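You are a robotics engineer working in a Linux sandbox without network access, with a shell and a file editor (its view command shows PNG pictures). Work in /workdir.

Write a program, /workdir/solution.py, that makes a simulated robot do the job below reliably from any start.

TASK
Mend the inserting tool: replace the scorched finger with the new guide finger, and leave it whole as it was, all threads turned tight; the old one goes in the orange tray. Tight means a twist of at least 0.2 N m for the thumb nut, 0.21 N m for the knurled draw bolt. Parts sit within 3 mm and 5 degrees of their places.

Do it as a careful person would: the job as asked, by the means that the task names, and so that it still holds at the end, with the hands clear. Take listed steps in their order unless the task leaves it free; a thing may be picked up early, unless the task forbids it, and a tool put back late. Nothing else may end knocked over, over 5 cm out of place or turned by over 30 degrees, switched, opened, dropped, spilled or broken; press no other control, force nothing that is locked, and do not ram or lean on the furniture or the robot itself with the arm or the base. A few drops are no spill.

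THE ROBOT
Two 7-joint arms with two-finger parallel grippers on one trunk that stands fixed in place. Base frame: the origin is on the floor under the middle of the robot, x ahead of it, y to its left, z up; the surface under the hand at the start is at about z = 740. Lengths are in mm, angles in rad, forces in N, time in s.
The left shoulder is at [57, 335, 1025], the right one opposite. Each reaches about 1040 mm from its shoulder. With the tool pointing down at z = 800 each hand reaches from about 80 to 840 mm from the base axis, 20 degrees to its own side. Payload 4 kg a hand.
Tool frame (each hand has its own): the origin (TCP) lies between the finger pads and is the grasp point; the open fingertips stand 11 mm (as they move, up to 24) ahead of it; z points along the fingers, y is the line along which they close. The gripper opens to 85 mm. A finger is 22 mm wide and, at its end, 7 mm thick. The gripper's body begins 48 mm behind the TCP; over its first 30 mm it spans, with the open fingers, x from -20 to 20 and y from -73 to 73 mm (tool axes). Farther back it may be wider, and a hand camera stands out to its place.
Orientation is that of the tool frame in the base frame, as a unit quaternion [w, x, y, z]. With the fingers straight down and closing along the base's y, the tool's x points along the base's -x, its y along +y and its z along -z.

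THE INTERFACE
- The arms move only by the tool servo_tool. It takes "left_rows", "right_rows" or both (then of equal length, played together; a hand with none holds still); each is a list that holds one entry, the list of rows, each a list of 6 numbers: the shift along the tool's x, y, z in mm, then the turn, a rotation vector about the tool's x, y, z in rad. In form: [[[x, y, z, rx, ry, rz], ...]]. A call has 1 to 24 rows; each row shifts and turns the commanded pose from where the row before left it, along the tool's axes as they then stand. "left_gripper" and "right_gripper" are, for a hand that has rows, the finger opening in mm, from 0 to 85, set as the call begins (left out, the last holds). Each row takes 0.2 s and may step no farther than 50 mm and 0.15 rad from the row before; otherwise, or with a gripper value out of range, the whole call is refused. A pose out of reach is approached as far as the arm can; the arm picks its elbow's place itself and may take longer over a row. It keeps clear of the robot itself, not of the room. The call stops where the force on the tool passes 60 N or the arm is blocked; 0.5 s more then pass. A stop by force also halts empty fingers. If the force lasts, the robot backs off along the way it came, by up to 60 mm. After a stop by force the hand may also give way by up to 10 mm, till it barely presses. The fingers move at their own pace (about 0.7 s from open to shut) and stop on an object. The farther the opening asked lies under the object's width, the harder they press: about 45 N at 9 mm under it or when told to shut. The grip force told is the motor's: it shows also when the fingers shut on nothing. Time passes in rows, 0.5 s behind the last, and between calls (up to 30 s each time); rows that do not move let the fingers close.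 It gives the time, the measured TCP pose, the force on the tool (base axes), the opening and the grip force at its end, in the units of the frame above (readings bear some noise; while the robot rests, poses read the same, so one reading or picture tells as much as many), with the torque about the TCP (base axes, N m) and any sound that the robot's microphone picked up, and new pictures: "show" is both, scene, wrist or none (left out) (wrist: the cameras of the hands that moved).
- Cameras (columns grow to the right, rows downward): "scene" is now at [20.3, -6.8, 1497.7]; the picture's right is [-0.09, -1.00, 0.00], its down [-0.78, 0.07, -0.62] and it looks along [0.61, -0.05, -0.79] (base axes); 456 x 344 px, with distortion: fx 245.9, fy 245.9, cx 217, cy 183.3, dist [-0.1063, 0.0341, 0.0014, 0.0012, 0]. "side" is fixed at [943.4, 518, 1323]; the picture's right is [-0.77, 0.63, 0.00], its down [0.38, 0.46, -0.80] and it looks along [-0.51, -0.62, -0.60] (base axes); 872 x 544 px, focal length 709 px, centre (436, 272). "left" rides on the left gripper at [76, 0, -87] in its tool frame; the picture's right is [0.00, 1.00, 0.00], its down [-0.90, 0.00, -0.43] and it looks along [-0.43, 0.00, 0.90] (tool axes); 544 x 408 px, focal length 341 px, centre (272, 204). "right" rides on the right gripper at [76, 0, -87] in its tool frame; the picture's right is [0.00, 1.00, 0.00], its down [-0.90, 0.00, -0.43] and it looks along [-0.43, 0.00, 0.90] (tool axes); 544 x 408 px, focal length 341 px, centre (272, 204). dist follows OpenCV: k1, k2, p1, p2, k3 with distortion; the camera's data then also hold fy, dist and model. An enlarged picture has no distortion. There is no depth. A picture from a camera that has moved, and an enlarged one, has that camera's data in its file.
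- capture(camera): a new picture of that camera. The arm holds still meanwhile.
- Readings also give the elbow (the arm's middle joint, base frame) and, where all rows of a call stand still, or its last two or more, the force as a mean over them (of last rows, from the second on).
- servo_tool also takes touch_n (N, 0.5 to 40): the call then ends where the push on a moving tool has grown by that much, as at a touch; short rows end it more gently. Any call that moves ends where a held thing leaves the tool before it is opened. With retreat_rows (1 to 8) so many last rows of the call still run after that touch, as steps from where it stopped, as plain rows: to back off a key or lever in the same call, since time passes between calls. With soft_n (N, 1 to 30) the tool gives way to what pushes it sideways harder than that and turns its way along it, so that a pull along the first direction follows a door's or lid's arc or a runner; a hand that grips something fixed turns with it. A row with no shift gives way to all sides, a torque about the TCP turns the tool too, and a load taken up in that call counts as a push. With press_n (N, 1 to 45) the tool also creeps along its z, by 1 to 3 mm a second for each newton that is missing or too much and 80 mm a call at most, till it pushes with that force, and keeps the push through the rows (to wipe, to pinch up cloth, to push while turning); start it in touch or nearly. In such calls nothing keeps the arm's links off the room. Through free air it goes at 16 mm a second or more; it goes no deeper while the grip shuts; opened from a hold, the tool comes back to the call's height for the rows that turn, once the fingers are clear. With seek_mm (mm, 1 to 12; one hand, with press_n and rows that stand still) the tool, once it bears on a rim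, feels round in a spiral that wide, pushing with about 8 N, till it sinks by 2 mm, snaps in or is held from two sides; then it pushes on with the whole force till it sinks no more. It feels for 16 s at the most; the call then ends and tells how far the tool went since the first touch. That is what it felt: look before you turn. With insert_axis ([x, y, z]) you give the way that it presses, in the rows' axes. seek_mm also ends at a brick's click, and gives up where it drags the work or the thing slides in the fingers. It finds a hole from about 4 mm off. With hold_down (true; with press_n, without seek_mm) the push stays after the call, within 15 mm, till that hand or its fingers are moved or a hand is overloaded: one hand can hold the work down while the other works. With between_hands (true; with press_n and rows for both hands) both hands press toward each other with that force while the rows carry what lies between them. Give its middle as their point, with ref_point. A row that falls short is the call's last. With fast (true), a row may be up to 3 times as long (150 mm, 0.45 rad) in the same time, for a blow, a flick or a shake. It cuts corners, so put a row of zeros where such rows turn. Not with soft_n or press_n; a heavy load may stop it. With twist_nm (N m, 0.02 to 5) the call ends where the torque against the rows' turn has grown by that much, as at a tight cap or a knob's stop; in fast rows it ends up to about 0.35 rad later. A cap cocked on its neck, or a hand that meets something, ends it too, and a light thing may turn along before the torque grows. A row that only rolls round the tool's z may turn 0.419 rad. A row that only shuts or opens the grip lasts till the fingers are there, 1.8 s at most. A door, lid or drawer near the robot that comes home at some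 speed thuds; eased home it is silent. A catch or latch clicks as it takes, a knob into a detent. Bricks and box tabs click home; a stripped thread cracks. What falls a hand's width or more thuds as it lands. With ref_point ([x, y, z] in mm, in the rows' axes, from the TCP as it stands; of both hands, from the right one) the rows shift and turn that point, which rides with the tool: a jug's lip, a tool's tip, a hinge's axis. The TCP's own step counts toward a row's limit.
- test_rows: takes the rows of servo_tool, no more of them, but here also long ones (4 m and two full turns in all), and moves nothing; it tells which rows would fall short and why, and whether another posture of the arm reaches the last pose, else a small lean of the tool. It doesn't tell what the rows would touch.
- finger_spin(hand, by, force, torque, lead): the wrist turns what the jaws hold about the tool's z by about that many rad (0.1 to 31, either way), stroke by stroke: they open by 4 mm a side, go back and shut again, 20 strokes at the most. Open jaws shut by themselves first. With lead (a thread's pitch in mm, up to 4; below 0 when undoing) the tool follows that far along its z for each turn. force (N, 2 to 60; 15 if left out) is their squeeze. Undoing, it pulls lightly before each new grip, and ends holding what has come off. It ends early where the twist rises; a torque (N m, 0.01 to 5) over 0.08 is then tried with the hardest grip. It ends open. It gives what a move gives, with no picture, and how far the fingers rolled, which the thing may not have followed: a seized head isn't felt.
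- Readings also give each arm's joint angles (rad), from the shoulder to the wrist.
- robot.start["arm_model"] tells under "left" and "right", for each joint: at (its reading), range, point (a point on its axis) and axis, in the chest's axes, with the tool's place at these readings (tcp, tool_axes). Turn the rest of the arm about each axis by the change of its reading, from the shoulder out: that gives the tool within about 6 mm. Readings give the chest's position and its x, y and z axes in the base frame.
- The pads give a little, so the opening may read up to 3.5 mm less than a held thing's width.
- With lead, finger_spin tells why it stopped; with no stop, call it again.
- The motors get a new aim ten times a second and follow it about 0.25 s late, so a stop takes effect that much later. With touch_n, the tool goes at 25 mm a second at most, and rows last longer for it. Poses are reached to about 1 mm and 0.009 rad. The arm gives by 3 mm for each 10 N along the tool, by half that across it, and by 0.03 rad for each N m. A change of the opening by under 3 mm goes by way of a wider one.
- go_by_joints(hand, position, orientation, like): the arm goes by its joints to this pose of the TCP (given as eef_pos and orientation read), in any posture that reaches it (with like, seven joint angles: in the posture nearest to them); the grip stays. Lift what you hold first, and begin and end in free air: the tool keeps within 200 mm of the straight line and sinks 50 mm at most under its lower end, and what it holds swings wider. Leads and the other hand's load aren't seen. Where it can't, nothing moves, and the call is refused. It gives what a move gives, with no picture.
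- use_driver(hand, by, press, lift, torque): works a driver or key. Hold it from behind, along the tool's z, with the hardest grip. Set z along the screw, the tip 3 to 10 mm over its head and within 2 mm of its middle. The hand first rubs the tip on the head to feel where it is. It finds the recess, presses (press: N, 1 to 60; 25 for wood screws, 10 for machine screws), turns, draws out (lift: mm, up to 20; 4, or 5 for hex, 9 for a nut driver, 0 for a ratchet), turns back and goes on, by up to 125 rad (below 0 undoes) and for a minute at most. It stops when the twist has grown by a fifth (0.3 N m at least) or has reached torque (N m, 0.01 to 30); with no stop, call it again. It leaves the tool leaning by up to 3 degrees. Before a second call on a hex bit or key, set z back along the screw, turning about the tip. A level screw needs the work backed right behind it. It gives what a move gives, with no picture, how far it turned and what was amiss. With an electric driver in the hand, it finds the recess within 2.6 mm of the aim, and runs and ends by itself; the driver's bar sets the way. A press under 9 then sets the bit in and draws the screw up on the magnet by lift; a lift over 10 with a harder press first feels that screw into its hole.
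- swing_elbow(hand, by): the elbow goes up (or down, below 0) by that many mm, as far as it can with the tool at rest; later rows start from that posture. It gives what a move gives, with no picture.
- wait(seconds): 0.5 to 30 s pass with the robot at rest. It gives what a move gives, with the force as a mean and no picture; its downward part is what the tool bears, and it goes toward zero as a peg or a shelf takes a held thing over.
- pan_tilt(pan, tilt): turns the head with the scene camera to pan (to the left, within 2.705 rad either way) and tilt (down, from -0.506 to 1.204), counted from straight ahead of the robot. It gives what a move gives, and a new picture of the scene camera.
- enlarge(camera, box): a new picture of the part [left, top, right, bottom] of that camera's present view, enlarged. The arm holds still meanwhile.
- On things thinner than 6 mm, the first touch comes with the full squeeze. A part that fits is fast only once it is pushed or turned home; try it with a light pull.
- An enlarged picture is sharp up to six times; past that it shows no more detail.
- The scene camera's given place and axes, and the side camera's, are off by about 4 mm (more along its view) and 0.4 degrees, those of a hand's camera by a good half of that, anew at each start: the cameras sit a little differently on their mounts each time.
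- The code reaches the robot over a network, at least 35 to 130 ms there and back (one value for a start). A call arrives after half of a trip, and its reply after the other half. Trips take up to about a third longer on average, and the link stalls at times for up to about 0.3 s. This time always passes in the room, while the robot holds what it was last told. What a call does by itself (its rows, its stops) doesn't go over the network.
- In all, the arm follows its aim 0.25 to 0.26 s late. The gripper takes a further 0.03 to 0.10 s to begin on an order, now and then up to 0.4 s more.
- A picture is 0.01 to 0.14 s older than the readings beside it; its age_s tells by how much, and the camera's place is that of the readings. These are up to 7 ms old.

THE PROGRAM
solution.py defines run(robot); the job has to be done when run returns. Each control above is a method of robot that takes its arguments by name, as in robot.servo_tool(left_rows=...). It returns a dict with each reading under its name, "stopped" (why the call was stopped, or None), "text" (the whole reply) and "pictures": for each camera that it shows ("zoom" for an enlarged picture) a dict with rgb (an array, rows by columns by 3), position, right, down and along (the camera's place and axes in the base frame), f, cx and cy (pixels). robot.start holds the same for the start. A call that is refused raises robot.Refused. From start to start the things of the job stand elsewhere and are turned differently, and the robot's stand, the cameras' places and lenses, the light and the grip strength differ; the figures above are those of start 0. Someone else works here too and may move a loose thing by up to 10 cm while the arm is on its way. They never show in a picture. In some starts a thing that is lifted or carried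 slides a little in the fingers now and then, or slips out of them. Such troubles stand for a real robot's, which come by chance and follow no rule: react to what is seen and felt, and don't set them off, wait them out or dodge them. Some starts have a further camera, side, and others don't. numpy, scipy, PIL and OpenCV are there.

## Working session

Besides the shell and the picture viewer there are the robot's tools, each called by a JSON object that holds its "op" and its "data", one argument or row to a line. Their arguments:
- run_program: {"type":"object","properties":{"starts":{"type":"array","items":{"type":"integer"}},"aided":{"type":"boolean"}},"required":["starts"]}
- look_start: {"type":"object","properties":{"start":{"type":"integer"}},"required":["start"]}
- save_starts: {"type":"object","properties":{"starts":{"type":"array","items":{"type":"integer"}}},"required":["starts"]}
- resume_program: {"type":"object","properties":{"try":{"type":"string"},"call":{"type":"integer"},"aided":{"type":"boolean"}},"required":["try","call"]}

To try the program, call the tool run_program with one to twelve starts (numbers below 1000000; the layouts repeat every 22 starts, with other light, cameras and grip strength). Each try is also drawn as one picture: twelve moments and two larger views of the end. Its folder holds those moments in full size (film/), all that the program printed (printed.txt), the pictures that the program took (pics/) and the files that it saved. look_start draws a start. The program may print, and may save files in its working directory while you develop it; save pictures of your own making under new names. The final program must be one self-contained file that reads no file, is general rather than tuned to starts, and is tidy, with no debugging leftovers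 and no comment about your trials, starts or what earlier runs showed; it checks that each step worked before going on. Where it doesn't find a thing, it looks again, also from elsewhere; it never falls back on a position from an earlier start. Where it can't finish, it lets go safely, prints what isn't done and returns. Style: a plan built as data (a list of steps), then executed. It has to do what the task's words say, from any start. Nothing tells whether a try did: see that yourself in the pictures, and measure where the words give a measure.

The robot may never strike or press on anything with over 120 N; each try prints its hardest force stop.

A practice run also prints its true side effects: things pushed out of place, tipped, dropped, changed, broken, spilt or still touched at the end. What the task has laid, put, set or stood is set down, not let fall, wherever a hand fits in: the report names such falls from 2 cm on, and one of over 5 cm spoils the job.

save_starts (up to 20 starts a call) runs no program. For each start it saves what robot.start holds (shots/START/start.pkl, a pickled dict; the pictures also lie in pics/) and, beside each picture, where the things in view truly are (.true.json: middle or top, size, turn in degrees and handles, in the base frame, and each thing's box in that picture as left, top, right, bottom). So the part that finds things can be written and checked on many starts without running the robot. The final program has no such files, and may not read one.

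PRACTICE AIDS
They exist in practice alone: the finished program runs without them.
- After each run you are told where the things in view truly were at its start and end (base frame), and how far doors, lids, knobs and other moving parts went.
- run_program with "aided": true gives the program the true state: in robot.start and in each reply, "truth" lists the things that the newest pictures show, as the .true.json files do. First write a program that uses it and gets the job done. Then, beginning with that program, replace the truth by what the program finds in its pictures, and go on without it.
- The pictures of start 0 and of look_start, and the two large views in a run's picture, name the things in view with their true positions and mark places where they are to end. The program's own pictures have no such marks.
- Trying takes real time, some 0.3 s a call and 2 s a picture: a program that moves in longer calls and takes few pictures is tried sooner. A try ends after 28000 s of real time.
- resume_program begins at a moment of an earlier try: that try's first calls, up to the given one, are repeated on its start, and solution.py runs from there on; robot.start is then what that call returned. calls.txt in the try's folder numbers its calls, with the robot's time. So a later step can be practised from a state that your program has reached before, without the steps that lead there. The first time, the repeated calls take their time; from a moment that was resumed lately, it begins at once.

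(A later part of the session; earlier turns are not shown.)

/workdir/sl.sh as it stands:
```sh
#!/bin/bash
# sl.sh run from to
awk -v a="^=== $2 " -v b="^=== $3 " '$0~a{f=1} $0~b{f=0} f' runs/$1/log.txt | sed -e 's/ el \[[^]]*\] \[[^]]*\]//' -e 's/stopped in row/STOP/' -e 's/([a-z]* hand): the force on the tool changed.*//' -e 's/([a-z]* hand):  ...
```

```bash
cd /workdir && ./sl.sh 034_start68 7 8 170 | grep -E '^[>!=]|capture' | head -24; echo; for s in 67 68 69 71; do grep -h "^> located" runs/034_start$s/log.txt | grep -v -E "tray|holder" | awk '$NF+0>=3' | cut -c1-190; done
```

```text
=== 7 bring ['first nut', 'table'] call 150 t=315.9
> choose first nut hand->table left exact True gripyaw 0 tilt 0 off [ 0.6  0.7 29. ] to [462.1 512.8 740.3] yaw -0 tilt 0 posture [252.    0.8  -2.3] [288.7   0.7  -1. ] 
!! TEST drop first nut at [455.3 568.1 828.7]
!! MOVED orange tray [385.0, 330.0, 755.0] [383.0, 328.0, 755.0] by call 153
!! the first nut slipped out of the hand; trying again
  #155 capture side None
> recover first nut lost TRUE-belief [ -1.6 149.3 -31.4] at [455.0, 712.0, 798.0] yaw -90.0 (belief 60) tilt 0 (belief 0)
  #159 capture left None
> sighting 0.14 [431.7 607.4 740.3] tilt 0 (match 0.67)
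> study first nut [431.7 607.4 748.8] tilt 0
  #161 capture left None
  #163 capture left None
> from_two_sides 0.07 [440.3 599.  752.4] tilt 90 
  #165 capture left None
> sighting 0.24 [441.6 727.1 752.4] tilt 90 (match 0.63)
> study first nut [434.8 722.  752.4] tilt 90
  #167 capture left None
  #169 capture left None
> from_two_sides 0.09 [431.4 695.9 752.4] tilt 90 
  #171 capture left None
> sighting 0.13 [473.9 578.9 740.3] tilt 0 (match 0.52)
> study first nut [473.9 578.9 748.8] tilt 0
  #173 capture left None
  #175 capture left None

> located guide cap flange [470.5  50.7 749.9] TRUE-belief [-0.2  0.3  1.3] at [466.0, 51.0, 761.0] yaw -91.0 (belief -0) tilt 24 (belief 24) 7s
> located second nut table [569.6 241.1 758. ] TRUE-belief [-0.6 -0.1 -1.5] at [569.0, 241.0, 748.0] yaw -173.0 (belief -180) tilt 180 (belief 180) 7s
> located new finger table [ 714.6 -135.6  746.7] TRUE-belief [-68.6  43.7  -2.6] at [638.0, -54.0, 744.0] yaw -54.0 (belief -168) tilt 93 (belief 90) 8s
> located stripper table [345.8 666.2 760. ] TRUE-belief [ 2.1  0.4 -0.9] at [314.0, 675.0, 753.0] yaw -106.0 (belief -3) tilt 99 (belief 100) 8s
> located guide cap table [305.6 892.7 741.3] TRUE-belief [-0.6 -0.7 -1. ] at [305.0, 892.0, 751.0] yaw -9.0 (belief 0) tilt 180 (belief 0) 9s
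> located stripper flange [429.5 755.5 740.9] TRUE-belief [-0.5 -1.5 -0.4] at [429.0, 754.0, 776.0] yaw -98.0 (belief -0) tilt 0 (belief 0) 6s
> located scorched finger table [404.7 564.2 746.9] TRUE-belief [-0.9 -0.5 -1.4] at [440.0, 550.0, 744.0] yaw 160.0 (belief 69) tilt 93 (belief 92) 5s
> located scorched finger table [404.2 563.5 744.5] TRUE-belief [-0.7 -0.3 -0.5] at [440.0, 550.0, 744.0] yaw 160.0 (belief 70) tilt 93 (belief 90) 6s
> located scorched finger table [405.5 563.6 747.4] TRUE-belief [-1.7  0.  -1. ] at [440.0, 550.0, 744.0] yaw 160.0 (belief 70) tilt 93 (belief 93) 6s
> located scorched finger table [405.6 563.8 747.3] TRUE-belief [-1.8 -0.3 -1.3] at [440.0, 550.0, 744.0] yaw 160.0 (belief 70) tilt 93 (belief 93) 6s
> located scorched finger table [474.4 538.2 744.5] TRUE-belief [ 2.  -1.3 -0.5] at [440.0, 550.0, 744.0] yaw 160.0 (belief -110) tilt 93 (belief 90) 6s
> located scorched finger table [404.2 563.6 744.5] TRUE-belief [-0.6 -0.4 -0.5] at [440.0, 550.0, 744.0] yaw 160.0 (belief 70) tilt 93 (belief 90) 6s
> located scorched finger table [405.9 563.5 748. ] TRUE-belief [-2.1  0.  -1.2] at [440.0, 550.0, 744.0] yaw 160.0 (belief 70) tilt 93 (belief 94) 6s
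> located scorched finger table [475.4 537.7 740.8] TRUE-belief [ 0.8 -1.3  0.9] at [440.0, 550.0, 744.0] yaw 160.0 (belief 90) tilt 93 (belief 87) 6s
> located first nut table [650.  -20.8 741.8] TRUE-belief [-1.  -0.2 -2.3] at [649.0, -21.0, 748.0] yaw -2.0 (belief 0) tilt 0 (belief 0) 8s
> located scorched finger table [516.2 -60.4 742.9] TRUE-belief [-1.   0.5  0.1] at [552.0, -72.0, 743.0] yaw 72.0 (belief 72) tilt 90 (belief 90) 6s
> located scorched finger table [516.5 -60.4 743.2] TRUE-belief [-1.3  0.6 -0.3] at [552.0, -72.0, 743.0] yaw 72.0 (belief 72) tilt 90 (belief 90) 6s
> located new finger table [672.  -48.9 745.4] TRUE-belief [ 1.1  2.1 -5.7] at [645.0, -73.0, 744.0] yaw 43.0 (belief -46) tilt 93 (belief 84) 6s
> located new finger table [620.7 -94.9 745.7] TRUE-belief [-1.7 -1.3  0.3] at [650.0, -73.0, 744.0] yaw 37.0 (belief 127) tilt 93 (belief 93) 7s
> located new finger table [559.2 -81.6 744.2] TRUE-belief [-1.4 -0.1 -1. ] at [555.0, -43.0, 743.0] yaw 4.0 (belief -176) tilt 90 (belief 90) 6s
> located new finger table [581.5 -89.5 743.2] TRUE-belief [-0.1  0.5  0. ] at [551.0, -65.0, 743.0] yaw -128.0 (belief -128) tilt 90 (belief 90) 7s
> located guide cap table [859.2 257.1 741.4] TRUE-belief [-1.1 -0.1 -1.2] at [858.0, 257.0, 751.0] yaw -108.0 (belief 0) tilt 180 (belief 0) 17s
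> located guide cap table [859.1 256.9 741.5] TRUE-belief [-1.1  0.1 -1.2] at [858.0, 257.0, 751.0] yaw -108.0 (belief 0) tilt 180 (belief 0) 3s
> located guide cap table [727.4 278.7 760.8] TRUE-belief [-0.4  0.3  0.9] at [727.0, 279.0, 751.0] yaw -82.0 (belief -180) tilt 180 (belief 180) 6s
```

```bash
cd /workdir && ls && wc -l src/* && cat mk.py sc.py
```

```text
bm.py
e1.py
e10.py
e11.py
e12.py
e13.py
e14.py
e15.py
e16.py
e2.py
e3.py
e4.py
e5.py
e6.py
e7.py
e8.py
e9.py
ed.py
explib.py
g1.py
g2.py
g3.py
g4.py
g5.py
g6.py
h1.py
h2.py
h3.py
last.sh
ld.py
ld2.py
ld3.py
ld4.py
mk.py
mk.sh
mock.py
mockall.sh
mockout
mont.py
pc.py
pics
runs
sc.py
shots
sl.sh
slides.py
solution.py
src
src_029
src_032
src_old
start0
summ.py
summ2.py
t1.py
t2.py
t3.py
v
vlib.py
vw.py
  121 src/a_geom.py
  224 src/b_parts.py
  275 src/c_see.py
  200 src/d_arm.py
  109 src/dev.py
   93 src/e_bench.py
  669 src/f_job.py
   38 src/g_plan.py
 1729 total
"""mk.py [final] [resume=RUN:STEP] [stop=STEP] [extra.py]"""
import sys,pickle,glob
o=dict(a.split('=') for a in sys.argv[1:] if '=' in a)
s=''.join(open(f).read() for f in sorted(glob.glob('/workdir/src/[a-z]_*.py')))
if 'final' not in sys.argv:
    d=open('/workdir/src/dev.py').read();st=None
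    if 'resume' in o:
        r,k=o['resume'].split(':');x=pickle.load(open(f'/workdir/runs/{r}/states.pkl','rb'))[int(k)];st=pickle.dumps(x);print('resume try',f'runs/{r}','call',x[1])
    s+=d.replace('MODELBYTES',repr(pickle.dumps(pickle.load(open('/workdir/shots/0/start.pkl','rb'))['arm_model']))).replace('STATEBYTES',repr(st)).replace('STOPSTEP',o.get('stop','None'))
    s+=''.join(open(a).read() for a in sys.argv[1:] if a.endswith('.py'))
open('/workdir/solution.py','w').write(s);compile(s,'solution.py','exec')


import os
EVENTS={  # start: (name, goal of the step, share of the way at which it is let go)
 66:[('draw bolt','table',.4),('first nut','table',.15),('scorched finger','tray',.4),('guide cap','tool',.7)],
 67:[('guide cap','table',.45),('second nut','table',.5),('new finger','tool',.4),('draw bolt','tool',.6)],
 68:[('stripper','table',.4),('first nut','table',.3),('clamp ring','table',.25),('new finger','tool',.75),('stripper','tool',.6)],
 69:[('guide cap','table',.25),('stripper','table',.7),('scorched finger','tray',.2),('second nut','tool',.8),('first nut','tool',.6)],
 70:[('draw bolt','table',.2),('second nut','table',.25),('clamp ring','tool',.75),('stripper','tool',.85)],
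 71:[('first nut','table',.6),('scorched finger','tray',.8),('new finger','tool',.15),('guide cap','tool',.9),('draw bolt','tool',.85)]}
def scenario(w,lg,wrap):
    m=[x for x in (os.getcwd(),) if 'start' in x]
    todo=list(EVENTS.get(int(m[0].split('start')[-1].split('/')[0]),[])) if m else [];now={}
    wrap('bring',before=lambda name,place:now.update(step=(name,place)))
    for a in w.arms:
        def servo(poses,opening=None,a=a,f=a.servo,**k):
            ev=[e for e in todo if e[:2]==now.get('step')]
            if ev and a.held and not k:
                d=np.array([norm(flat(p-a.aim_p)) for p,R in poses])
                if d[-1]>60:
                    todo.remove(ev[0]);i=max(int(np.argmax(d>=ev[0][2]*d[-1])),1);f(poses[:i]);print('TEST drop',a.held.name,'at',a.held.middle)
                    h,a.held=a.held,None;f(poses[i:i+1],min(a.opening+9,85));f([(a.aim_p,a.aim_R)],0);a.held=h;a.follow_load()
            return f(poses,opening,**k)
        a.servo=servo
```

```bash
cd /workdir && cat src/a_geom.py src/b_parts.py
```

```text
"""Mends the inserting tool: takes it apart, swaps the scorched finger and builds it up again.

Lengths are in mm and angles in rad. A pose is a position p with a rotation matrix: R for a
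hand, Q for a thing. The plan is the list of steps at the end of the file.
"""
import itertools
from dataclasses import dataclass, replace
from functools import cached_property

import cv2
import numpy as np
from scipy import ndimage
from scipy.spatial import ConvexHull
from scipy.spatial.transform import Rotation

TABLE = 740.0
UP = np.array([0.0, 0.0, 1.0])
LEVEL = np.eye(3)


class Trouble(Exception):
    """A step did not do what it was meant to."""


class Slipped(Trouble):
    """The hand has lost the part."""


class Missed(Trouble):
    """The hand has not got hold of the part."""


# ---------------------------------------------------------------- geometry

def norm(v):
    return float(np.linalg.norm(v))


def unit(v):
    return np.asarray(v, float) / norm(v)


def turn(v):
    return Rotation.from_rotvec(v).as_matrix()


def turn_of(R):
    return Rotation.from_matrix(R).as_rotvec()


def about_z(angle):
    c, s = np.cos(angle), np.sin(angle)
    return np.array([[c, -s, 0], [s, c, 0], [0, 0, 1.0]])


def heading(angle):
    return about_z(angle)[:, 0]


def bearing(v):
    return float(np.arctan2(v[1], v[0]))


def around(count, span=2 * np.pi):
    return np.arange(count) * span / count


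def flat(v):
    return np.array([v[0], v[1], 0.0])


def at(p, z):
    return np.array([p[0], p[1], z], float)


def swing(a, b):
    """The smallest rotation that takes direction a to direction b, as a rotation vector."""
    n = np.cross(a, b)
    return unit(n) * np.arctan2(norm(n), a @ b) if norm(n) > 1e-9 else np.zeros(3)


def meeting(origins, targets):
    """The point nearest to the lines that run from the origins through the targets."""
    across = [LEVEL - np.outer(way, way) for way in map(unit, np.subtract(targets, origins))]
    return np.linalg.solve(sum(across) + 1e-3 * LEVEL, sum(map(np.dot, across, origins)) + 1e-3 * targets[0])


def hand_axes(yaw, tilt=0.0):
    """Fingers down with the camera side towards yaw; a positive tilt leans the wrist that way."""
    return about_z(yaw) @ np.diag([1.0, -1.0, -1.0]) @ turn([0.0, -tilt, 0.0])


def pad_reach(opening):
    """How far the fingertips stand ahead of the TCP."""
    return np.sqrt(57.15 ** 2 - (opening / 2 - 5.5) ** 2) - 32.6


def hand_boxes(opening):
    """The hand as rounded boxes in its own axes: centre, half sizes, radius. Fingers first."""
    tip, y = pad_reach(opening), opening / 2
    finger = np.array([[0, y + 3.5, tip - 19, 11, 3.5, 19, 0], [0, y + 8, tip - 28, 7, 3, 9, 4],
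                       [0, y + 15, tip - 51, 8, 0, 0, 14], [0, y / 2 + 34, -58, 8, 0, 4, 16]])
    body = [[0, 0, -72, 8, 28, 12, 14], [0, 0, -215, 0, 0, 105, 52], [-45, 0, -100, 0, 0, 0, 26],
            [85, 0, -95, 0, 0, 0, 27], [62, 0, -145, 0, 20, 0, 33]]
    return np.r_[finger, finger * [1, -1, 1, 1, 1, 1, 1], body]


def clearance(boxes, p, R, points):
    """The least distance of boxes at a pose from the table and the points; below 0 they cut."""
    lowest = p[2] + boxes[:, :3] @ R[2] - boxes[:, 3:6] @ np.abs(R[2]) - boxes[:, 6]
    local = (points[points[:, 2] > lowest.min() - 20] - p) @ R
    beyond = np.abs(local[:, None] - boxes[:, :3]) - boxes[:, 3:6]
    gaps = np.linalg.norm(np.maximum(beyond, 0), axis=2) + np.minimum(beyond.max(2), 0) - boxes[:, 6]
    return min(lowest.min() - TABLE, gaps.min(initial=20))


def crowding(boxes, p, R, points):
    """A cost that grows steeply as the boxes come near the table or the points."""
    return 2 * np.exp(min(-clearance(boxes, p, R, points) / 2.5, 30))


# ---------------------------------------------------------------- the things of the job

COLOURS = {  # hue (degrees), saturation and value, each from and to
    "red": (-40, 12, 0.4, 1.1, 0.15, 2), "amber": (22, 55, 0.33, 1.1, 0.25, 2),
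    "brass": (5, 60, 0.33, 1.1, 0.22, 2), "bronze": (3, 40, 0.3, 1.1, 0.1, 2),
    "orange": (6, 29, 0.5, 1.1, 0.25, 2), "cream": (18, 75, 0.1, 0.48, 0.33, 2),
    "rust": (-12, 24, 0.4, 1.1, 0.06, 0.55), "black": (-99, 299, -1, 0.5, -1, 0.52),
    "steel": (-99, 299, -1, 0.3, 0.12, 2)}


@dataclass(eq=False)
class Piece:
    """A convex piece of a thing; the outline of a traced piece shows in pictures."""
    points: np.ndarray
    colour: str = None
    traced: bool = True
    solid: bool = True
    floor: bool = False     # whether a fallen part can come to lie on it

    def moved(self, p, Q):
        return replace(self, points=self.points @ Q.T + p)

    @cached_property
    def filling(self):
        """Points all over the piece, for clearance tests."""
        hull, low, high = ConvexHull(self.points), self.points.min(0), self.points.max(0)
        counts = np.ceil((high - low) / max(4, (hull.volume / 100) ** (1 / 3))).astype(int) + 1
        grid = np.array(list(itertools.product(*map(np.linspace, low, high, counts))))
        return np.r_[self.points, grid[(grid @ hull.equations[:, :3].T + hull.equations[:, 3]).max(1) < 0.1]]


def disc(r, z, x=0.0, y=0.0):
    return np.array([r * heading(a) + [x, y, z] for a in around(48 if r > 20 else 20)])


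def drum(r, z0, z1, x=0.0, y=0.0, bevel=0.0):
    return np.r_[disc(r, z0, x, y), disc(r, z1 - bevel, x, y), disc(r - bevel, z1, x, y)]


def block(dx, dy, z0, z1, x=0.0, y=0.0, corner=0.0):
    rim = [(np.array([dx / 2 - corner, dy / 2 - corner, 0]) + corner * heading(a)) * [sx, sy, 0]
           for sx in (-1, 1) for sy in (-1, 1) for a in np.linspace(0, np.pi / 2, 5 if corner else 1)]
    return np.array([v + [x, y, z] for v in rim for z in (z0, z1)])


def hole(r, z, x=0.0):
    return Piece(disc(r, z, x), solid=False)


@dataclass(eq=False)
class Grip:
    """The hand's pose in the axes of the part that it holds."""
    offset: np.ndarray
    axes: np.ndarray
    yaw: float
    width: float
    opening: float
    cost: float = 0.0
    exact: bool = True      # whether the part may go into the tool from this grip

    def hand(self, p, Q):
        return p + Q @ self.offset, Q @ self.axes

    def part(self, p, R):
        Q = R @ self.axes.T
        return p - Q @ self.offset, Q


def grips(width, opening, height, past, yaws, tilts, x=0.0, cost=0.0, exact=True):
    """Grips whose fingertips reach so far past a point of the part; tilts are in degrees."""
    found = []
    for yaw, tilt in itertools.product(yaws, np.radians(tilts)):
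        axes = hand_axes(yaw, tilt)
        offset = np.array([x, 0, height]) - axes[:, 2] * (pad_reach(width) - past)
        found.append(Grip(offset, axes, yaw, width, opening, cost + 2 * abs(tilt) * exact, exact))
    return found


def rescues(width, opening, height, past, yaws, tilts):
    """Grips for a part that has fallen over or is hard to reach."""
    return grips(width, opening, height, past, yaws, (*tilts, *np.negative(tilts)), cost=6, exact=False)


def tipped(degrees):
    return turn([0, np.radians(degrees), 0])


def lying(Q):
    return abs(Q[2, 2]) < 0.9


def turned_round(Q, count):
    return [about_z(a) @ Q for a in around(count)]


@dataclass(eq=False)
class Kind:
    """What is known of a sort of thing. Its origin is the middle of its underside."""
    shape: list
    fold: int = 0           # how many times it looks alike in a full turn; 0 if it is round
    grips: list = ()
    rise: float = 0.0       # the lift that frees it from its seat
    leeway: float = 0.0     # stopping no higher than this over its seat, it has gone in
    thread: float = 0.0     # how much higher it stands when it is unscrewed
    rests: tuple = (LEVEL,)  # the ways in which it can stand or lie; it is put down in the first

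    @cached_property
    def points(self):
        return np.concatenate([piece.points for piece in self.shape])

    @cached_property
    def middle(self):
        return (self.points.min(0) + self.points.max(0)) / 2

    @cached_property
    def boxes(self):
        spans = [(piece.points.min(0), piece.points.max(0)) for piece in self.shape if piece.solid]
        return np.array([[*(low + high) / 2, *(high - low) / 2, 0] for low, high in spans])

    def attitudes(self, rest=LEVEL):
        """A way of resting, in all directions that look different."""
        if lying(rest):
            return turned_round(rest, 24)
        return turned_round(rest, 24)[:12] if self.fold else [rest]

    def resting(self, spot, Q):
        """The position at which the thing, turned by Q, rests with its middle over the spot."""
        return at(spot - Q @ self.middle, spot[2] - (self.points @ Q[2]).min())


STUDS = (-62.0, 62.0)
BODY = Kind(fold=2, shape=[
    Piece(drum(85, 0, 13.6, bevel=1), "amber", floor=True), Piece(drum(38, 13.6, 34), traced=False),
    *(Piece(drum(5.5, 13.6, 17.2, *70 * heading(a + np.pi / 6)[:2])) for a in around(6)),
    *(Piece(drum(r, 13.6, z, x), traced=False) for x in STUDS for r, z in ((8, 38), (3, 57.5)))])
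HOLDER = Kind(fold=2, shape=[
    *(Piece(block(21, 21.4, 0, 3.5, x), "steel") for x in (-26.7, 26.7)),
    *(Piece(drum(4.2, 3.5, 7, x), "steel") for x in (-27.8, 27.8)),
    Piece(block(32.6, 27, 0, 4.2), "cream"), Piece(block(23.2, 20.2, 4.2, 21), "cream", traced=False),
    Piece(block(5, 7, 21, 81), traced=False, solid=False)])
TRAY = Kind(fold=2, shape=[
    Piece(np.r_[block(126, 106, 0, 0, corner=10), block(131, 111, 28, 30, corner=11)], "orange", solid=False),
    Piece(block(124, 104, 0, 4), "orange", traced=False, floor=True),
    *(Piece(block(4, 100, 0, 29, x=x), "orange", traced=False) for x in (-63, 63)),
    *(Piece(block(120, 4, 0, 29, y=y), "orange", traced=False) for y in (-53, 53))])
SLIGHT, ALL_ROUND = (0, -5, 5, -11, 11), around(24)
BOLT = Kind(
    [Piece(drum(2.1, 0, 80), "steel"), Piece(drum(10.5, 80, 84), "red"), Piece(drum(13.5, 84, 96), "red")],
    grips=grips(27, 42, 90, 6, ALL_ROUND, (-55, 55)) + rescues(27, 44, 90, 5, (0, np.pi), (65, 82, 100, 115)),
    rise=88, leeway=8, thread=4.4, rests=(tipped(82.5),))
CAP = Kind(
    [Piece(drum(27.9, 0, 21.5, bevel=2.2), "cream"), hole(8.2, 21.5), hole(23, 0)],
    grips=(grips(56, 72, 11, 7, ALL_ROUND, SLIGHT) + rescues(56, 76, 13, 4, ALL_ROUND, (22, 40, 50, 90))
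           + rescues(56, 76, 8.5, 4, ALL_ROUND, (130, 140))),
    rise=34, leeway=3.5, rests=(LEVEL, tipped(90), tipped(180)))
STRIPPER = Kind(
    [Piece(drum(16.6, 0, 10), "bronze"), Piece(drum(7.8, 10, 71), "bronze"), hole(4.4, 71)],
    grips=(grips(16, 26, 65.5, 6, ALL_ROUND, SLIGHT) + rescues(16, 32, 45, 3, ALL_ROUND, (25, 50, 60, 70))
           + rescues(16, 32, 30, 6, (0, np.pi), (80, 98, 115))),
    rise=68, leeway=8, rests=(LEVEL, tipped(98.2)))
NUT = Kind(
    [Piece(drum(7, 0, 6), "brass"), Piece(drum(12.1, 6, 17), "brass"), hole(3.2, 17), hole(3.2, 0)],
    grips=(grips(25, 33, 11, 6.5, ALL_ROUND, (0,)) + rescues(25, 38, 12, 2.5, ALL_ROUND, (20, 40, 50))
           + rescues(25, 38, 10.5, 5, (0, np.pi), (72, 90, 108)) + rescues(25, 38, 5, 2.5, ALL_ROUND, (130, 140))),
    rise=14, leeway=5, thread=6, rests=(LEVEL, tipped(90), tipped(180)))
RING = Kind(
    [Piece(block(144, 18.4, 0, 12, corner=9.2), "black"), Piece(drum(29.5, 0, 12), "black"),
     hole(23.3, 12), *(hole(3.5, 12, x) for x in STUDS)],
    grips=(grips(59, 74, 6, 3, (0, np.pi), (0, -5, 5))
           + rescues(59, 72, 7.5, 1, [a for a in around(18) if abs(np.sin(a)) < 0.7], (3, 15, 28))),
    fold=2, rise=68, leeway=4.5)


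def finger_kind(colour):
    """A guide finger, held across its thickness (its x axis) or, by one edge, across its breadth."""
    blade = np.r_[block(5, 7, 0, 70), block(2, 5, 77.5, 77.5)]
    holds = grips(5, 14, 62, 10, (-np.pi / 2, np.pi / 2), (0, -6, 6, -12, 12))
    for x in (-7, 7):
        holds += grips(7, 17, 62, 10, (0, np.pi), (0, -8, 8, -16, 16), x, cost=0.5)
    for width, yaws in ((5, (-np.pi / 2, np.pi / 2)), (7, (0, np.pi))):
        for tilt, past in ((55, -5), (65, -2.5), (90, 2)):
            holds += rescues(width, 20, 48, past, yaws, (tilt,))
    return Kind([Piece(block(11, 7, 16, 20), colour), Piece(blade, colour)], fold=2, grips=holds, rise=70, leeway=7,
                rests=(tipped(90) @ about_z(np.pi / 2), tipped(93.3)))


FINGER, SCORCHED = finger_kind("steel"), finger_kind("rust")
SLOTS = [f"finger {k}" for k in range(6)]
ASSEMBLY = {  # name: kind, seat in the axes of the tool's body, turn there
    **{name: (FINGER, at(20 * heading(a), 18.5), a) for name, a in zip(SLOTS, around(6))},
    "clamp ring": (RING, UP * 38, 0), "stripper": (STRIPPER, UP * 38, 0),
    "first nut": (NUT, [STUDS[0], 0, 50], 0), "second nut": (NUT, [STUDS[1], 0, 50], 0),
    "guide cap": (CAP, UP * 88.5, 0), "draw bolt": (BOLT, UP * 30, 0)}


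@dataclass(eq=False)
class Thing:
    """A thing on the bench, and where it is thought to be."""
    name: str
    kind: Kind
    p: np.ndarray
    Q: np.ndarray
    seat: tuple = None
    place: str = "table"    # or "tool", "holder", "tray", "hand", "flange" or "lost"
    shunned: tuple = ()     # the hand's axes in the grips that have failed on it

    @property
    def middle(self):
        return self.p + self.Q @ self.kind.middle

    def pieces(self):
        return [piece.moved(self.p, self.Q) for piece in self.kind.shape]


def tool_with(names):
    """The tool's body with the named parts on it, as one thing to look for."""
    parts = [piece.moved(np.array(p), about_z(a))
             for kind, p, a in map(ASSEMBLY.get, names) for piece in kind.shape]
    for piece in parts:
        piece.traced &= piece.points[:, 2].max() > 60 and piece.colour not in ("steel", "bronze")
        piece.colour = piece.colour if piece.colour in ("red", "cream", "black") else None
    return Kind(BODY.shape + parts, fold=2)
```

```bash
cd /workdir && cat src/c_see.py
```

```text
# ---------------------------------------------------------------- seeing

BENCH_GREY = np.array([0.43, 0.455, 0.5], np.float32)


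def within(x, low, high, soft):
    return np.clip(0.5 + np.minimum(x - low, high - x) / soft, 0, 1)


class View:
    """A picture with its camera. Colours are judged against the table's colour in it."""

    def __init__(self, picture, table=None):
        self.f = np.array([picture["f"], picture.get("fy", picture["f"])])
        self.centre = np.array([picture["cx"], picture["cy"]]) - 0.5
        rgb = np.asarray(picture["rgb"], np.float32) / 255
        if picture.get("dist") is not None:
            K = np.r_[np.c_[np.diag(self.f), self.centre], [UP]]
            rgb = cv2.undistort(rgb, K, np.array(picture["dist"], float))
        self.rgb = cv2.GaussianBlur(rgb, (0, 0), 0.7)
        self.lab = cv2.cvtColor(self.rgb, cv2.COLOR_RGB2Lab)
        self.size = np.array(rgb.shape[1::-1])
        self.given = np.array(picture["position"]), np.c_[picture["right"], picture["down"], picture["along"]]
        self.origin, self.axes = self.given
        self.table, self.maps = self.commonest_grey() if table is None else table, {}
        self.hidden = np.zeros(rgb.shape[:2], np.uint8)

    def commonest_grey(self):
        colours = self.rgb[::4, ::4].reshape(-1, 3)
        r, g, b = np.log((colours + 0.01) / BENCH_GREY).T
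        grey = (np.abs(r - b + 0.05) < 0.25) & (np.abs(g - (r + b) / 2) < 0.05) & (np.abs(g) < 0.5)
        return np.median(colours[grey], 0) if grey.any() else BENCH_GREY

    def remount(self, mount, shift=0.0):
        """Correct the given camera pose by a shift and a turn in the camera's own axes."""
        origin, axes = self.given
        self.origin, self.axes = origin + axes @ mount[:3] + shift, axes @ turn(mount[3:])

    def pixel(self, points):
        local = (np.asarray(points, float) - self.origin) @ self.axes
        return self.centre + self.f * local[..., :2] / np.maximum(local[..., 2:], 1.0)

    def ground(self, pixel, z):
        ray = self.axes @ np.r_[(pixel - self.centre) / self.f, 1]
        return self.origin + ray * (z - self.origin[2]) / min(ray[2], -1e-3)

    def shows(self, pixels, hidden=None):
        """Which pixels lie in the picture and are not hidden."""
        seen = np.all((pixels >= 3) & (pixels <= self.size - 4), -1)
        columns, rows = pixels[seen].round().astype(int).T
        seen[seen] = (self.hidden if hidden is None else hidden)[rows, columns] == 0
        return seen

    @staticmethod
    def sample(image, pixels):
        return cv2.remap(image, pixels.astype(np.float32), None, cv2.INTER_LINEAR)

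    @staticmethod
    def fill(image, pixels, value, margin=0):
        polygon = (np.clip(pixels, -2000, 2000) * 8).round().astype(np.int32)
        cv2.fillConvexPoly(image, polygon, value, shift=3)
        if margin:
            cv2.polylines(image, [polygon], True, value, 2 * margin, shift=3)

    def hulls(self, shape, p=np.zeros(3), Q=LEVEL):
        """Each piece with the points and the pixels of its outline, the lowest piece first."""
        for piece in sorted(shape, key=lambda piece: round((piece.points @ Q[2].round()).max(), 1)):
            pixels = self.pixel(piece.points @ Q.T + p)
            order = cv2.convexHull(pixels.astype(np.float32), returnPoints=False)[:, 0]
            yield piece, piece.points[order], pixels[order]

    def mask(self, pieces, margin=0):
        covered = np.zeros_like(self.hidden)
        for _, _, pixels in self.hulls(pieces):
            self.fill(covered, pixels, 1, margin)
        return covered

    def likeness(self, colour):
        """For each pixel, how well it fits one of COLOURS, "table" or "warm", from 0 to 1."""
        if colour not in self.maps:
            rgb = self.rgb * (BENCH_GREY / self.table)
            r, g, b = np.moveaxis(np.log((cv2.blur(rgb, (3, 3)) + 0.01) / (BENCH_GREY + 0.01)), 2, 0)
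            if colour == "warm":
                like = within(r - b, 0.38, 9, 0.1)
            elif colour == "table":
                like = (within(r - b, -0.25, 0.13, 0.06) * within(g - (r + b) / 2, -0.08, 0.05, 0.03)
                        * within(g, -0.55, 0.55, 0.2))
            else:
                h, s, v = np.moveaxis(cv2.cvtColor(rgb.astype(np.float32), cv2.COLOR_RGB2HSV), 2, 0)
                h0, h1, s0, s1, v0, v1 = COLOURS[colour]
                like = within((h + 90) % 360 - 90, h0, h1, 8) * within(s, s0, s1, 0.1) * within(v, v0, v1, 0.1)
                table = self.likeness("table")
                if colour == "black":
                    darker = (v + 0.01) / (cv2.morphologyEx(v, cv2.MORPH_CLOSE, np.ones((41, 41))) + 0.01)
                    table = table * within(darker, 0.8, 9, 0.1)
                like = like * (1 - table)
            self.maps[colour] = like.astype(np.float32)
        return self.maps[colour]

    def plain(self, area):
        """The part of an area that has the area's commonest colour."""
        if not area.any():
            return area
        difference = (self.lab - np.median(self.lab[area], 0)) * [0.6, 1, 1]
        return area & (np.linalg.norm(difference, axis=2) < 7)

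    def match(self, kind, p, Q, slack, taken):
        """Slide the thing's coloured silhouette by up to slack pixels: the best score and position."""
        middle = p + Q @ kind.middle
        pixels = self.pixel(kind.points @ Q.T + p)
        step = max(1.0, np.ptp(pixels, axis=0).max() / 56)
        corner, slide = pixels.min(0) - 4 * step, int(np.ceil(slack / step))
        width, height = (np.ptp(pixels, axis=0) / step).astype(int) + 9
        names = [None, *sorted({piece.colour for piece in kind.shape} - {None})]
        labels = np.zeros((height, width), np.uint8)
        for piece, _, outline in self.hulls(kind.shape, p, Q):
            self.fill(labels, (outline - corner) / step, 1 + names.index(piece.colour))
        body = (labels > 0).astype(np.uint8)
        rim = cv2.dilate(body, np.ones((7, 7))) - cv2.dilate(body, np.ones((3, 3)))
        warp = np.c_[np.eye(2) * step, corner - slide * step]

        def window(image, outside):
            return cv2.warpAffine(image, warp, (width + 2 * slide, height + 2 * slide),
                                  flags=cv2.INTER_LINEAR | cv2.WARP_INVERSE_MAP, borderValue=outside)

        def mean(image, area):
            return np.maximum(cv2.matchTemplate(image, np.float32(area / max(area.sum(), 1)), cv2.TM_CCORR), 0)

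        unseen, others = window(self.hidden, 1) > 0, window(taken, 0) > 0
        likes = [window(self.likeness(name), 0) * ~others for name in names[1:]]
        score = 1
        for k, like in enumerate(likes):
            score = score * mean(np.where(unseen, np.float32(0.3), like), labels == k + 2) ** (1 / len(likes))
        apart = 0.7 * (1 - np.max(likes, 0)) + 0.3 * np.maximum(window(self.likeness("table"), 0), others)
        score = score * mean(np.where(unseen, 0.7, apart).astype(np.float32), rim)
        row, column = np.unravel_index(np.argmax(score), score.shape)
        found = self.ground(self.pixel(middle) + (np.array([column, row]) - slide) * step, middle[2])
        return float(score[row, column]), p + found - middle

    def search(self, kind, attitudes, level, taken, likely=lambda spot: True):
        """The best score and pose of a thing that rests on a likely spot in one of the attitudes."""
        colours = {piece.colour for piece in kind.shape} - {None}
        seen = [self.likeness(colour) * (self.hidden + taken == 0) > 0.5 for colour in colours]
        scarce = min(seen, key=np.sum)
        tries = [(0.0, np.zeros(3), LEVEL)]
        for column, row in itertools.product(*(range(40, size, 80) for size in self.size)):
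            spot = self.ground(np.array([column, row]), level)
            near = scarce[max(row - 70, 0):row + 70, max(column - 70, 0):column + 70]
            if near.sum() < 8 or norm(flat(spot)) > 1300:
                continue
            for Q in attitudes:
                score, p = self.match(kind, kind.resting(spot, Q), Q, 48, taken)
                tries.append((score * likely(p + Q @ kind.middle), p, Q))
        score, p, Q = max(tries, key=lambda found: found[0])
        return self.match_near(kind, p, Q, taken) if score > 0 else (score, p, Q)

    def match_near(self, kind, p, Q, taken):
        """The best score and pose close to a given one."""
        middle, tries = p + Q @ kind.middle, []
        for angle in np.radians((0, -3, 3, -6, 6, -9, 9) if kind.fold or lying(Q) else (0,)):
            turned = about_z(angle) @ Q
            tries.append((*self.match(kind, middle - turned @ kind.middle, turned, 14, taken), turned))
        return max(tries, key=lambda found: found[0])

    def outline(self, shape, p, Q):
        """Points (in the shape's axes) along the visible outlines, with their outward normals."""
        points, normals, covered = [], [], self.hidden.copy()
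        for piece, corners, pixels in reversed(list(self.hulls(shape, p, Q))):
            if piece.traced:
                sides = np.roll(pixels, -1, 0) - pixels
                lengths = np.linalg.norm(sides, axis=1) + 1e-9
                ends = np.cumsum(lengths)
                s = np.linspace(0, ends[-1], int(np.clip(ends[-1] / 3, 10, 140)), endpoint=False)
                k = np.searchsorted(ends, s, side="right")
                t = (1 - (ends[k] - s) / lengths[k])[:, None]
                seen = self.shows(pixels[k] + t * sides[k], covered)
                points.append(((1 - t) * corners[k] + t * np.roll(corners, -1, 0)[k])[seen])
                normals.append((sides[k, ::-1] * [1, -1] / lengths[k, None])[seen])
            self.fill(covered, pixels, 1, margin=2 if piece.solid or piece.colour else 1)
        return np.concatenate(points), np.concatenate(normals)

    def edges(self, spots, normals, reach):
        """The strongest colour edge within reach along each normal: its offset and a weight."""
        steps = np.arange(-reach - 1.5, reach + 1.6, 0.5)
        across = normals[:, None, ::-1] * [1, -1]
        line = spots[:, None] + steps[:, None] * normals[:, None]
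        colours = sum(self.sample(self.lab, line + k * across) for k in (-1, 0, 1)) * [0.2, 0.33, 0.33]
        slope = np.linalg.norm(colours[:, 4:] - colours[:, :-4], axis=2)
        steps, rows = steps[2:-2], np.arange(len(spots))
        k = 1 + np.argmax((slope * (1 - 0.4 * (steps / (reach + 0.5)) ** 2))[:, 1:-1], 1)
        a, b, c = slope[rows, k - 1], slope[rows, k], slope[rows, k + 1]
        peak = (b >= a) & (b >= c)
        shift = np.where(peak, 0.25 * (a - c) / np.minimum(a - 2 * b + c, -1e-6), 0)
        return steps[k] + shift, peak * np.clip((b - 1.2) / 4, 0, 1)


def fit_edges(views, shape, pose_of, spread, reaches=(6, 4, 2.5, 2, 2)):
    """Adjust the values behind pose_of, from 0, until the shape's outlines lie on the pictures' edges.

    Spread tells how far off each value may be. Returns the values and the share of the outline
    that the pictures bear out."""
    spread = np.array(spread, float)
    values = np.zeros(len(spread))
    for reach in reaches:
        p, Q = pose_of(values)
        marks = []
        for view in views:
            points, normals = view.outline(shape, p, Q)
            if len(points) < 8:
                return values, 0.0
            spots = view.pixel(points @ Q.T + p)
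            offset, weight = view.edges(spots, normals, reach)
            marks.append((view, points, normals, spots + normals * offset[:, None], weight))

        def misses(values):
            p, Q = pose_of(values)
            return np.concatenate([np.sum((view.pixel(points @ Q.T + p) - edge) * normals, 1)
                                   for view, points, normals, edge, _ in marks])

        weight = np.concatenate([mark[-1] for mark in marks])
        miss = misses(values)
        slopes = np.array([(misses(values + 0.01 * step) - miss) / 0.01 for step in np.diag(spread)]).T
        step = np.zeros(len(values))
        for scale in np.geomspace(reach, reach / 4, 6):
            w = weight / (1 + ((miss + slopes @ step) / scale) ** 2) ** 2
            stiffness = slopes.T @ (w[:, None] * slopes) + np.eye(len(step))
            step = -np.linalg.solve(stiffness, slopes.T @ (w * miss) + values / spread)
        values = values + step * spread
    return values, float(np.mean(weight * (np.abs(misses(values)) < 0.6 * reaches[-1])))


def fit_pose(views, kind, p, Q, shift=(5, 5, 0.2), twist=(1e-3, 1e-3, 0.1)):
    """Refine a thing's pose about its middle: the share of its outline borne out, and the pose."""
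    middle = p + Q @ kind.middle

    def pose_of(values):
        turned = turn(values[3:]) @ Q
        return middle + values[:3] - turned @ kind.middle, turned

    spins = kind.fold or lying(Q)
    values, support = fit_edges(views, kind.shape, pose_of, [*shift, *twist[:2], twist[2] if spins else 1e-6])
    return (support, *pose_of(values))


def sighting(view, kind, score, p, Q):
    """Refine a colour match by the edges: how sure it is, from 0 to 1, and the pose."""
    if score < 0.3:
        return 0.0, p, Q
    starts = [p] + [p + 2.5 * heading(a) for a in around(4)]
    support, p, Q = max((fit_pose([view], kind, start, Q, (5, 5, 2 if kind is TRAY else 0.2)) for start in starts),
                        key=lambda fit: fit[0])
    return score * support, p, Q


def from_two_sides(views, masks, kind, middle, levels):
    """How a thing rests near a point, on one of the levels or propped up: how sure that is, and the pose."""
    def placed(Q):
        scores, spots = zip(*(view.match(kind, middle - Q @ kind.middle, Q, 36, taken)
                              for view, taken in zip(views, masks)))
        met = meeting([view.origin for view in views], [spot + Q @ kind.middle for spot in spots])
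        return np.mean(scores), met, Q

    fits = []
    for rest in kind.rests:
        for score, met, Q in sorted(map(placed, kind.attitudes(rest)), key=lambda guess: -guess[0])[:3]:
            if kind.fold or lying(Q):
                score, met, Q = max((placed(about_z(a) @ Q) for a in (-0.09, 0, 0.09)), key=lambda guess: guess[0])
            p = min((kind.resting(at(met, z), Q) for z in levels), key=lambda p: norm(p + Q @ kind.middle - met))
            support, *pose = fit_pose(views, kind, p, Q, (5, 5, 2 if kind is TRAY else 0.3))
            fits.append((support * np.sqrt(score), *pose))
            support, *pose = fit_pose(views, kind, met - Q @ kind.middle, Q, (5, 5, 5), (0.15, 0.15, 0.1))
            fits.append(((support - 0.1) * np.sqrt(score), *pose))
    return max(fits, key=lambda fit: fit[0])
```

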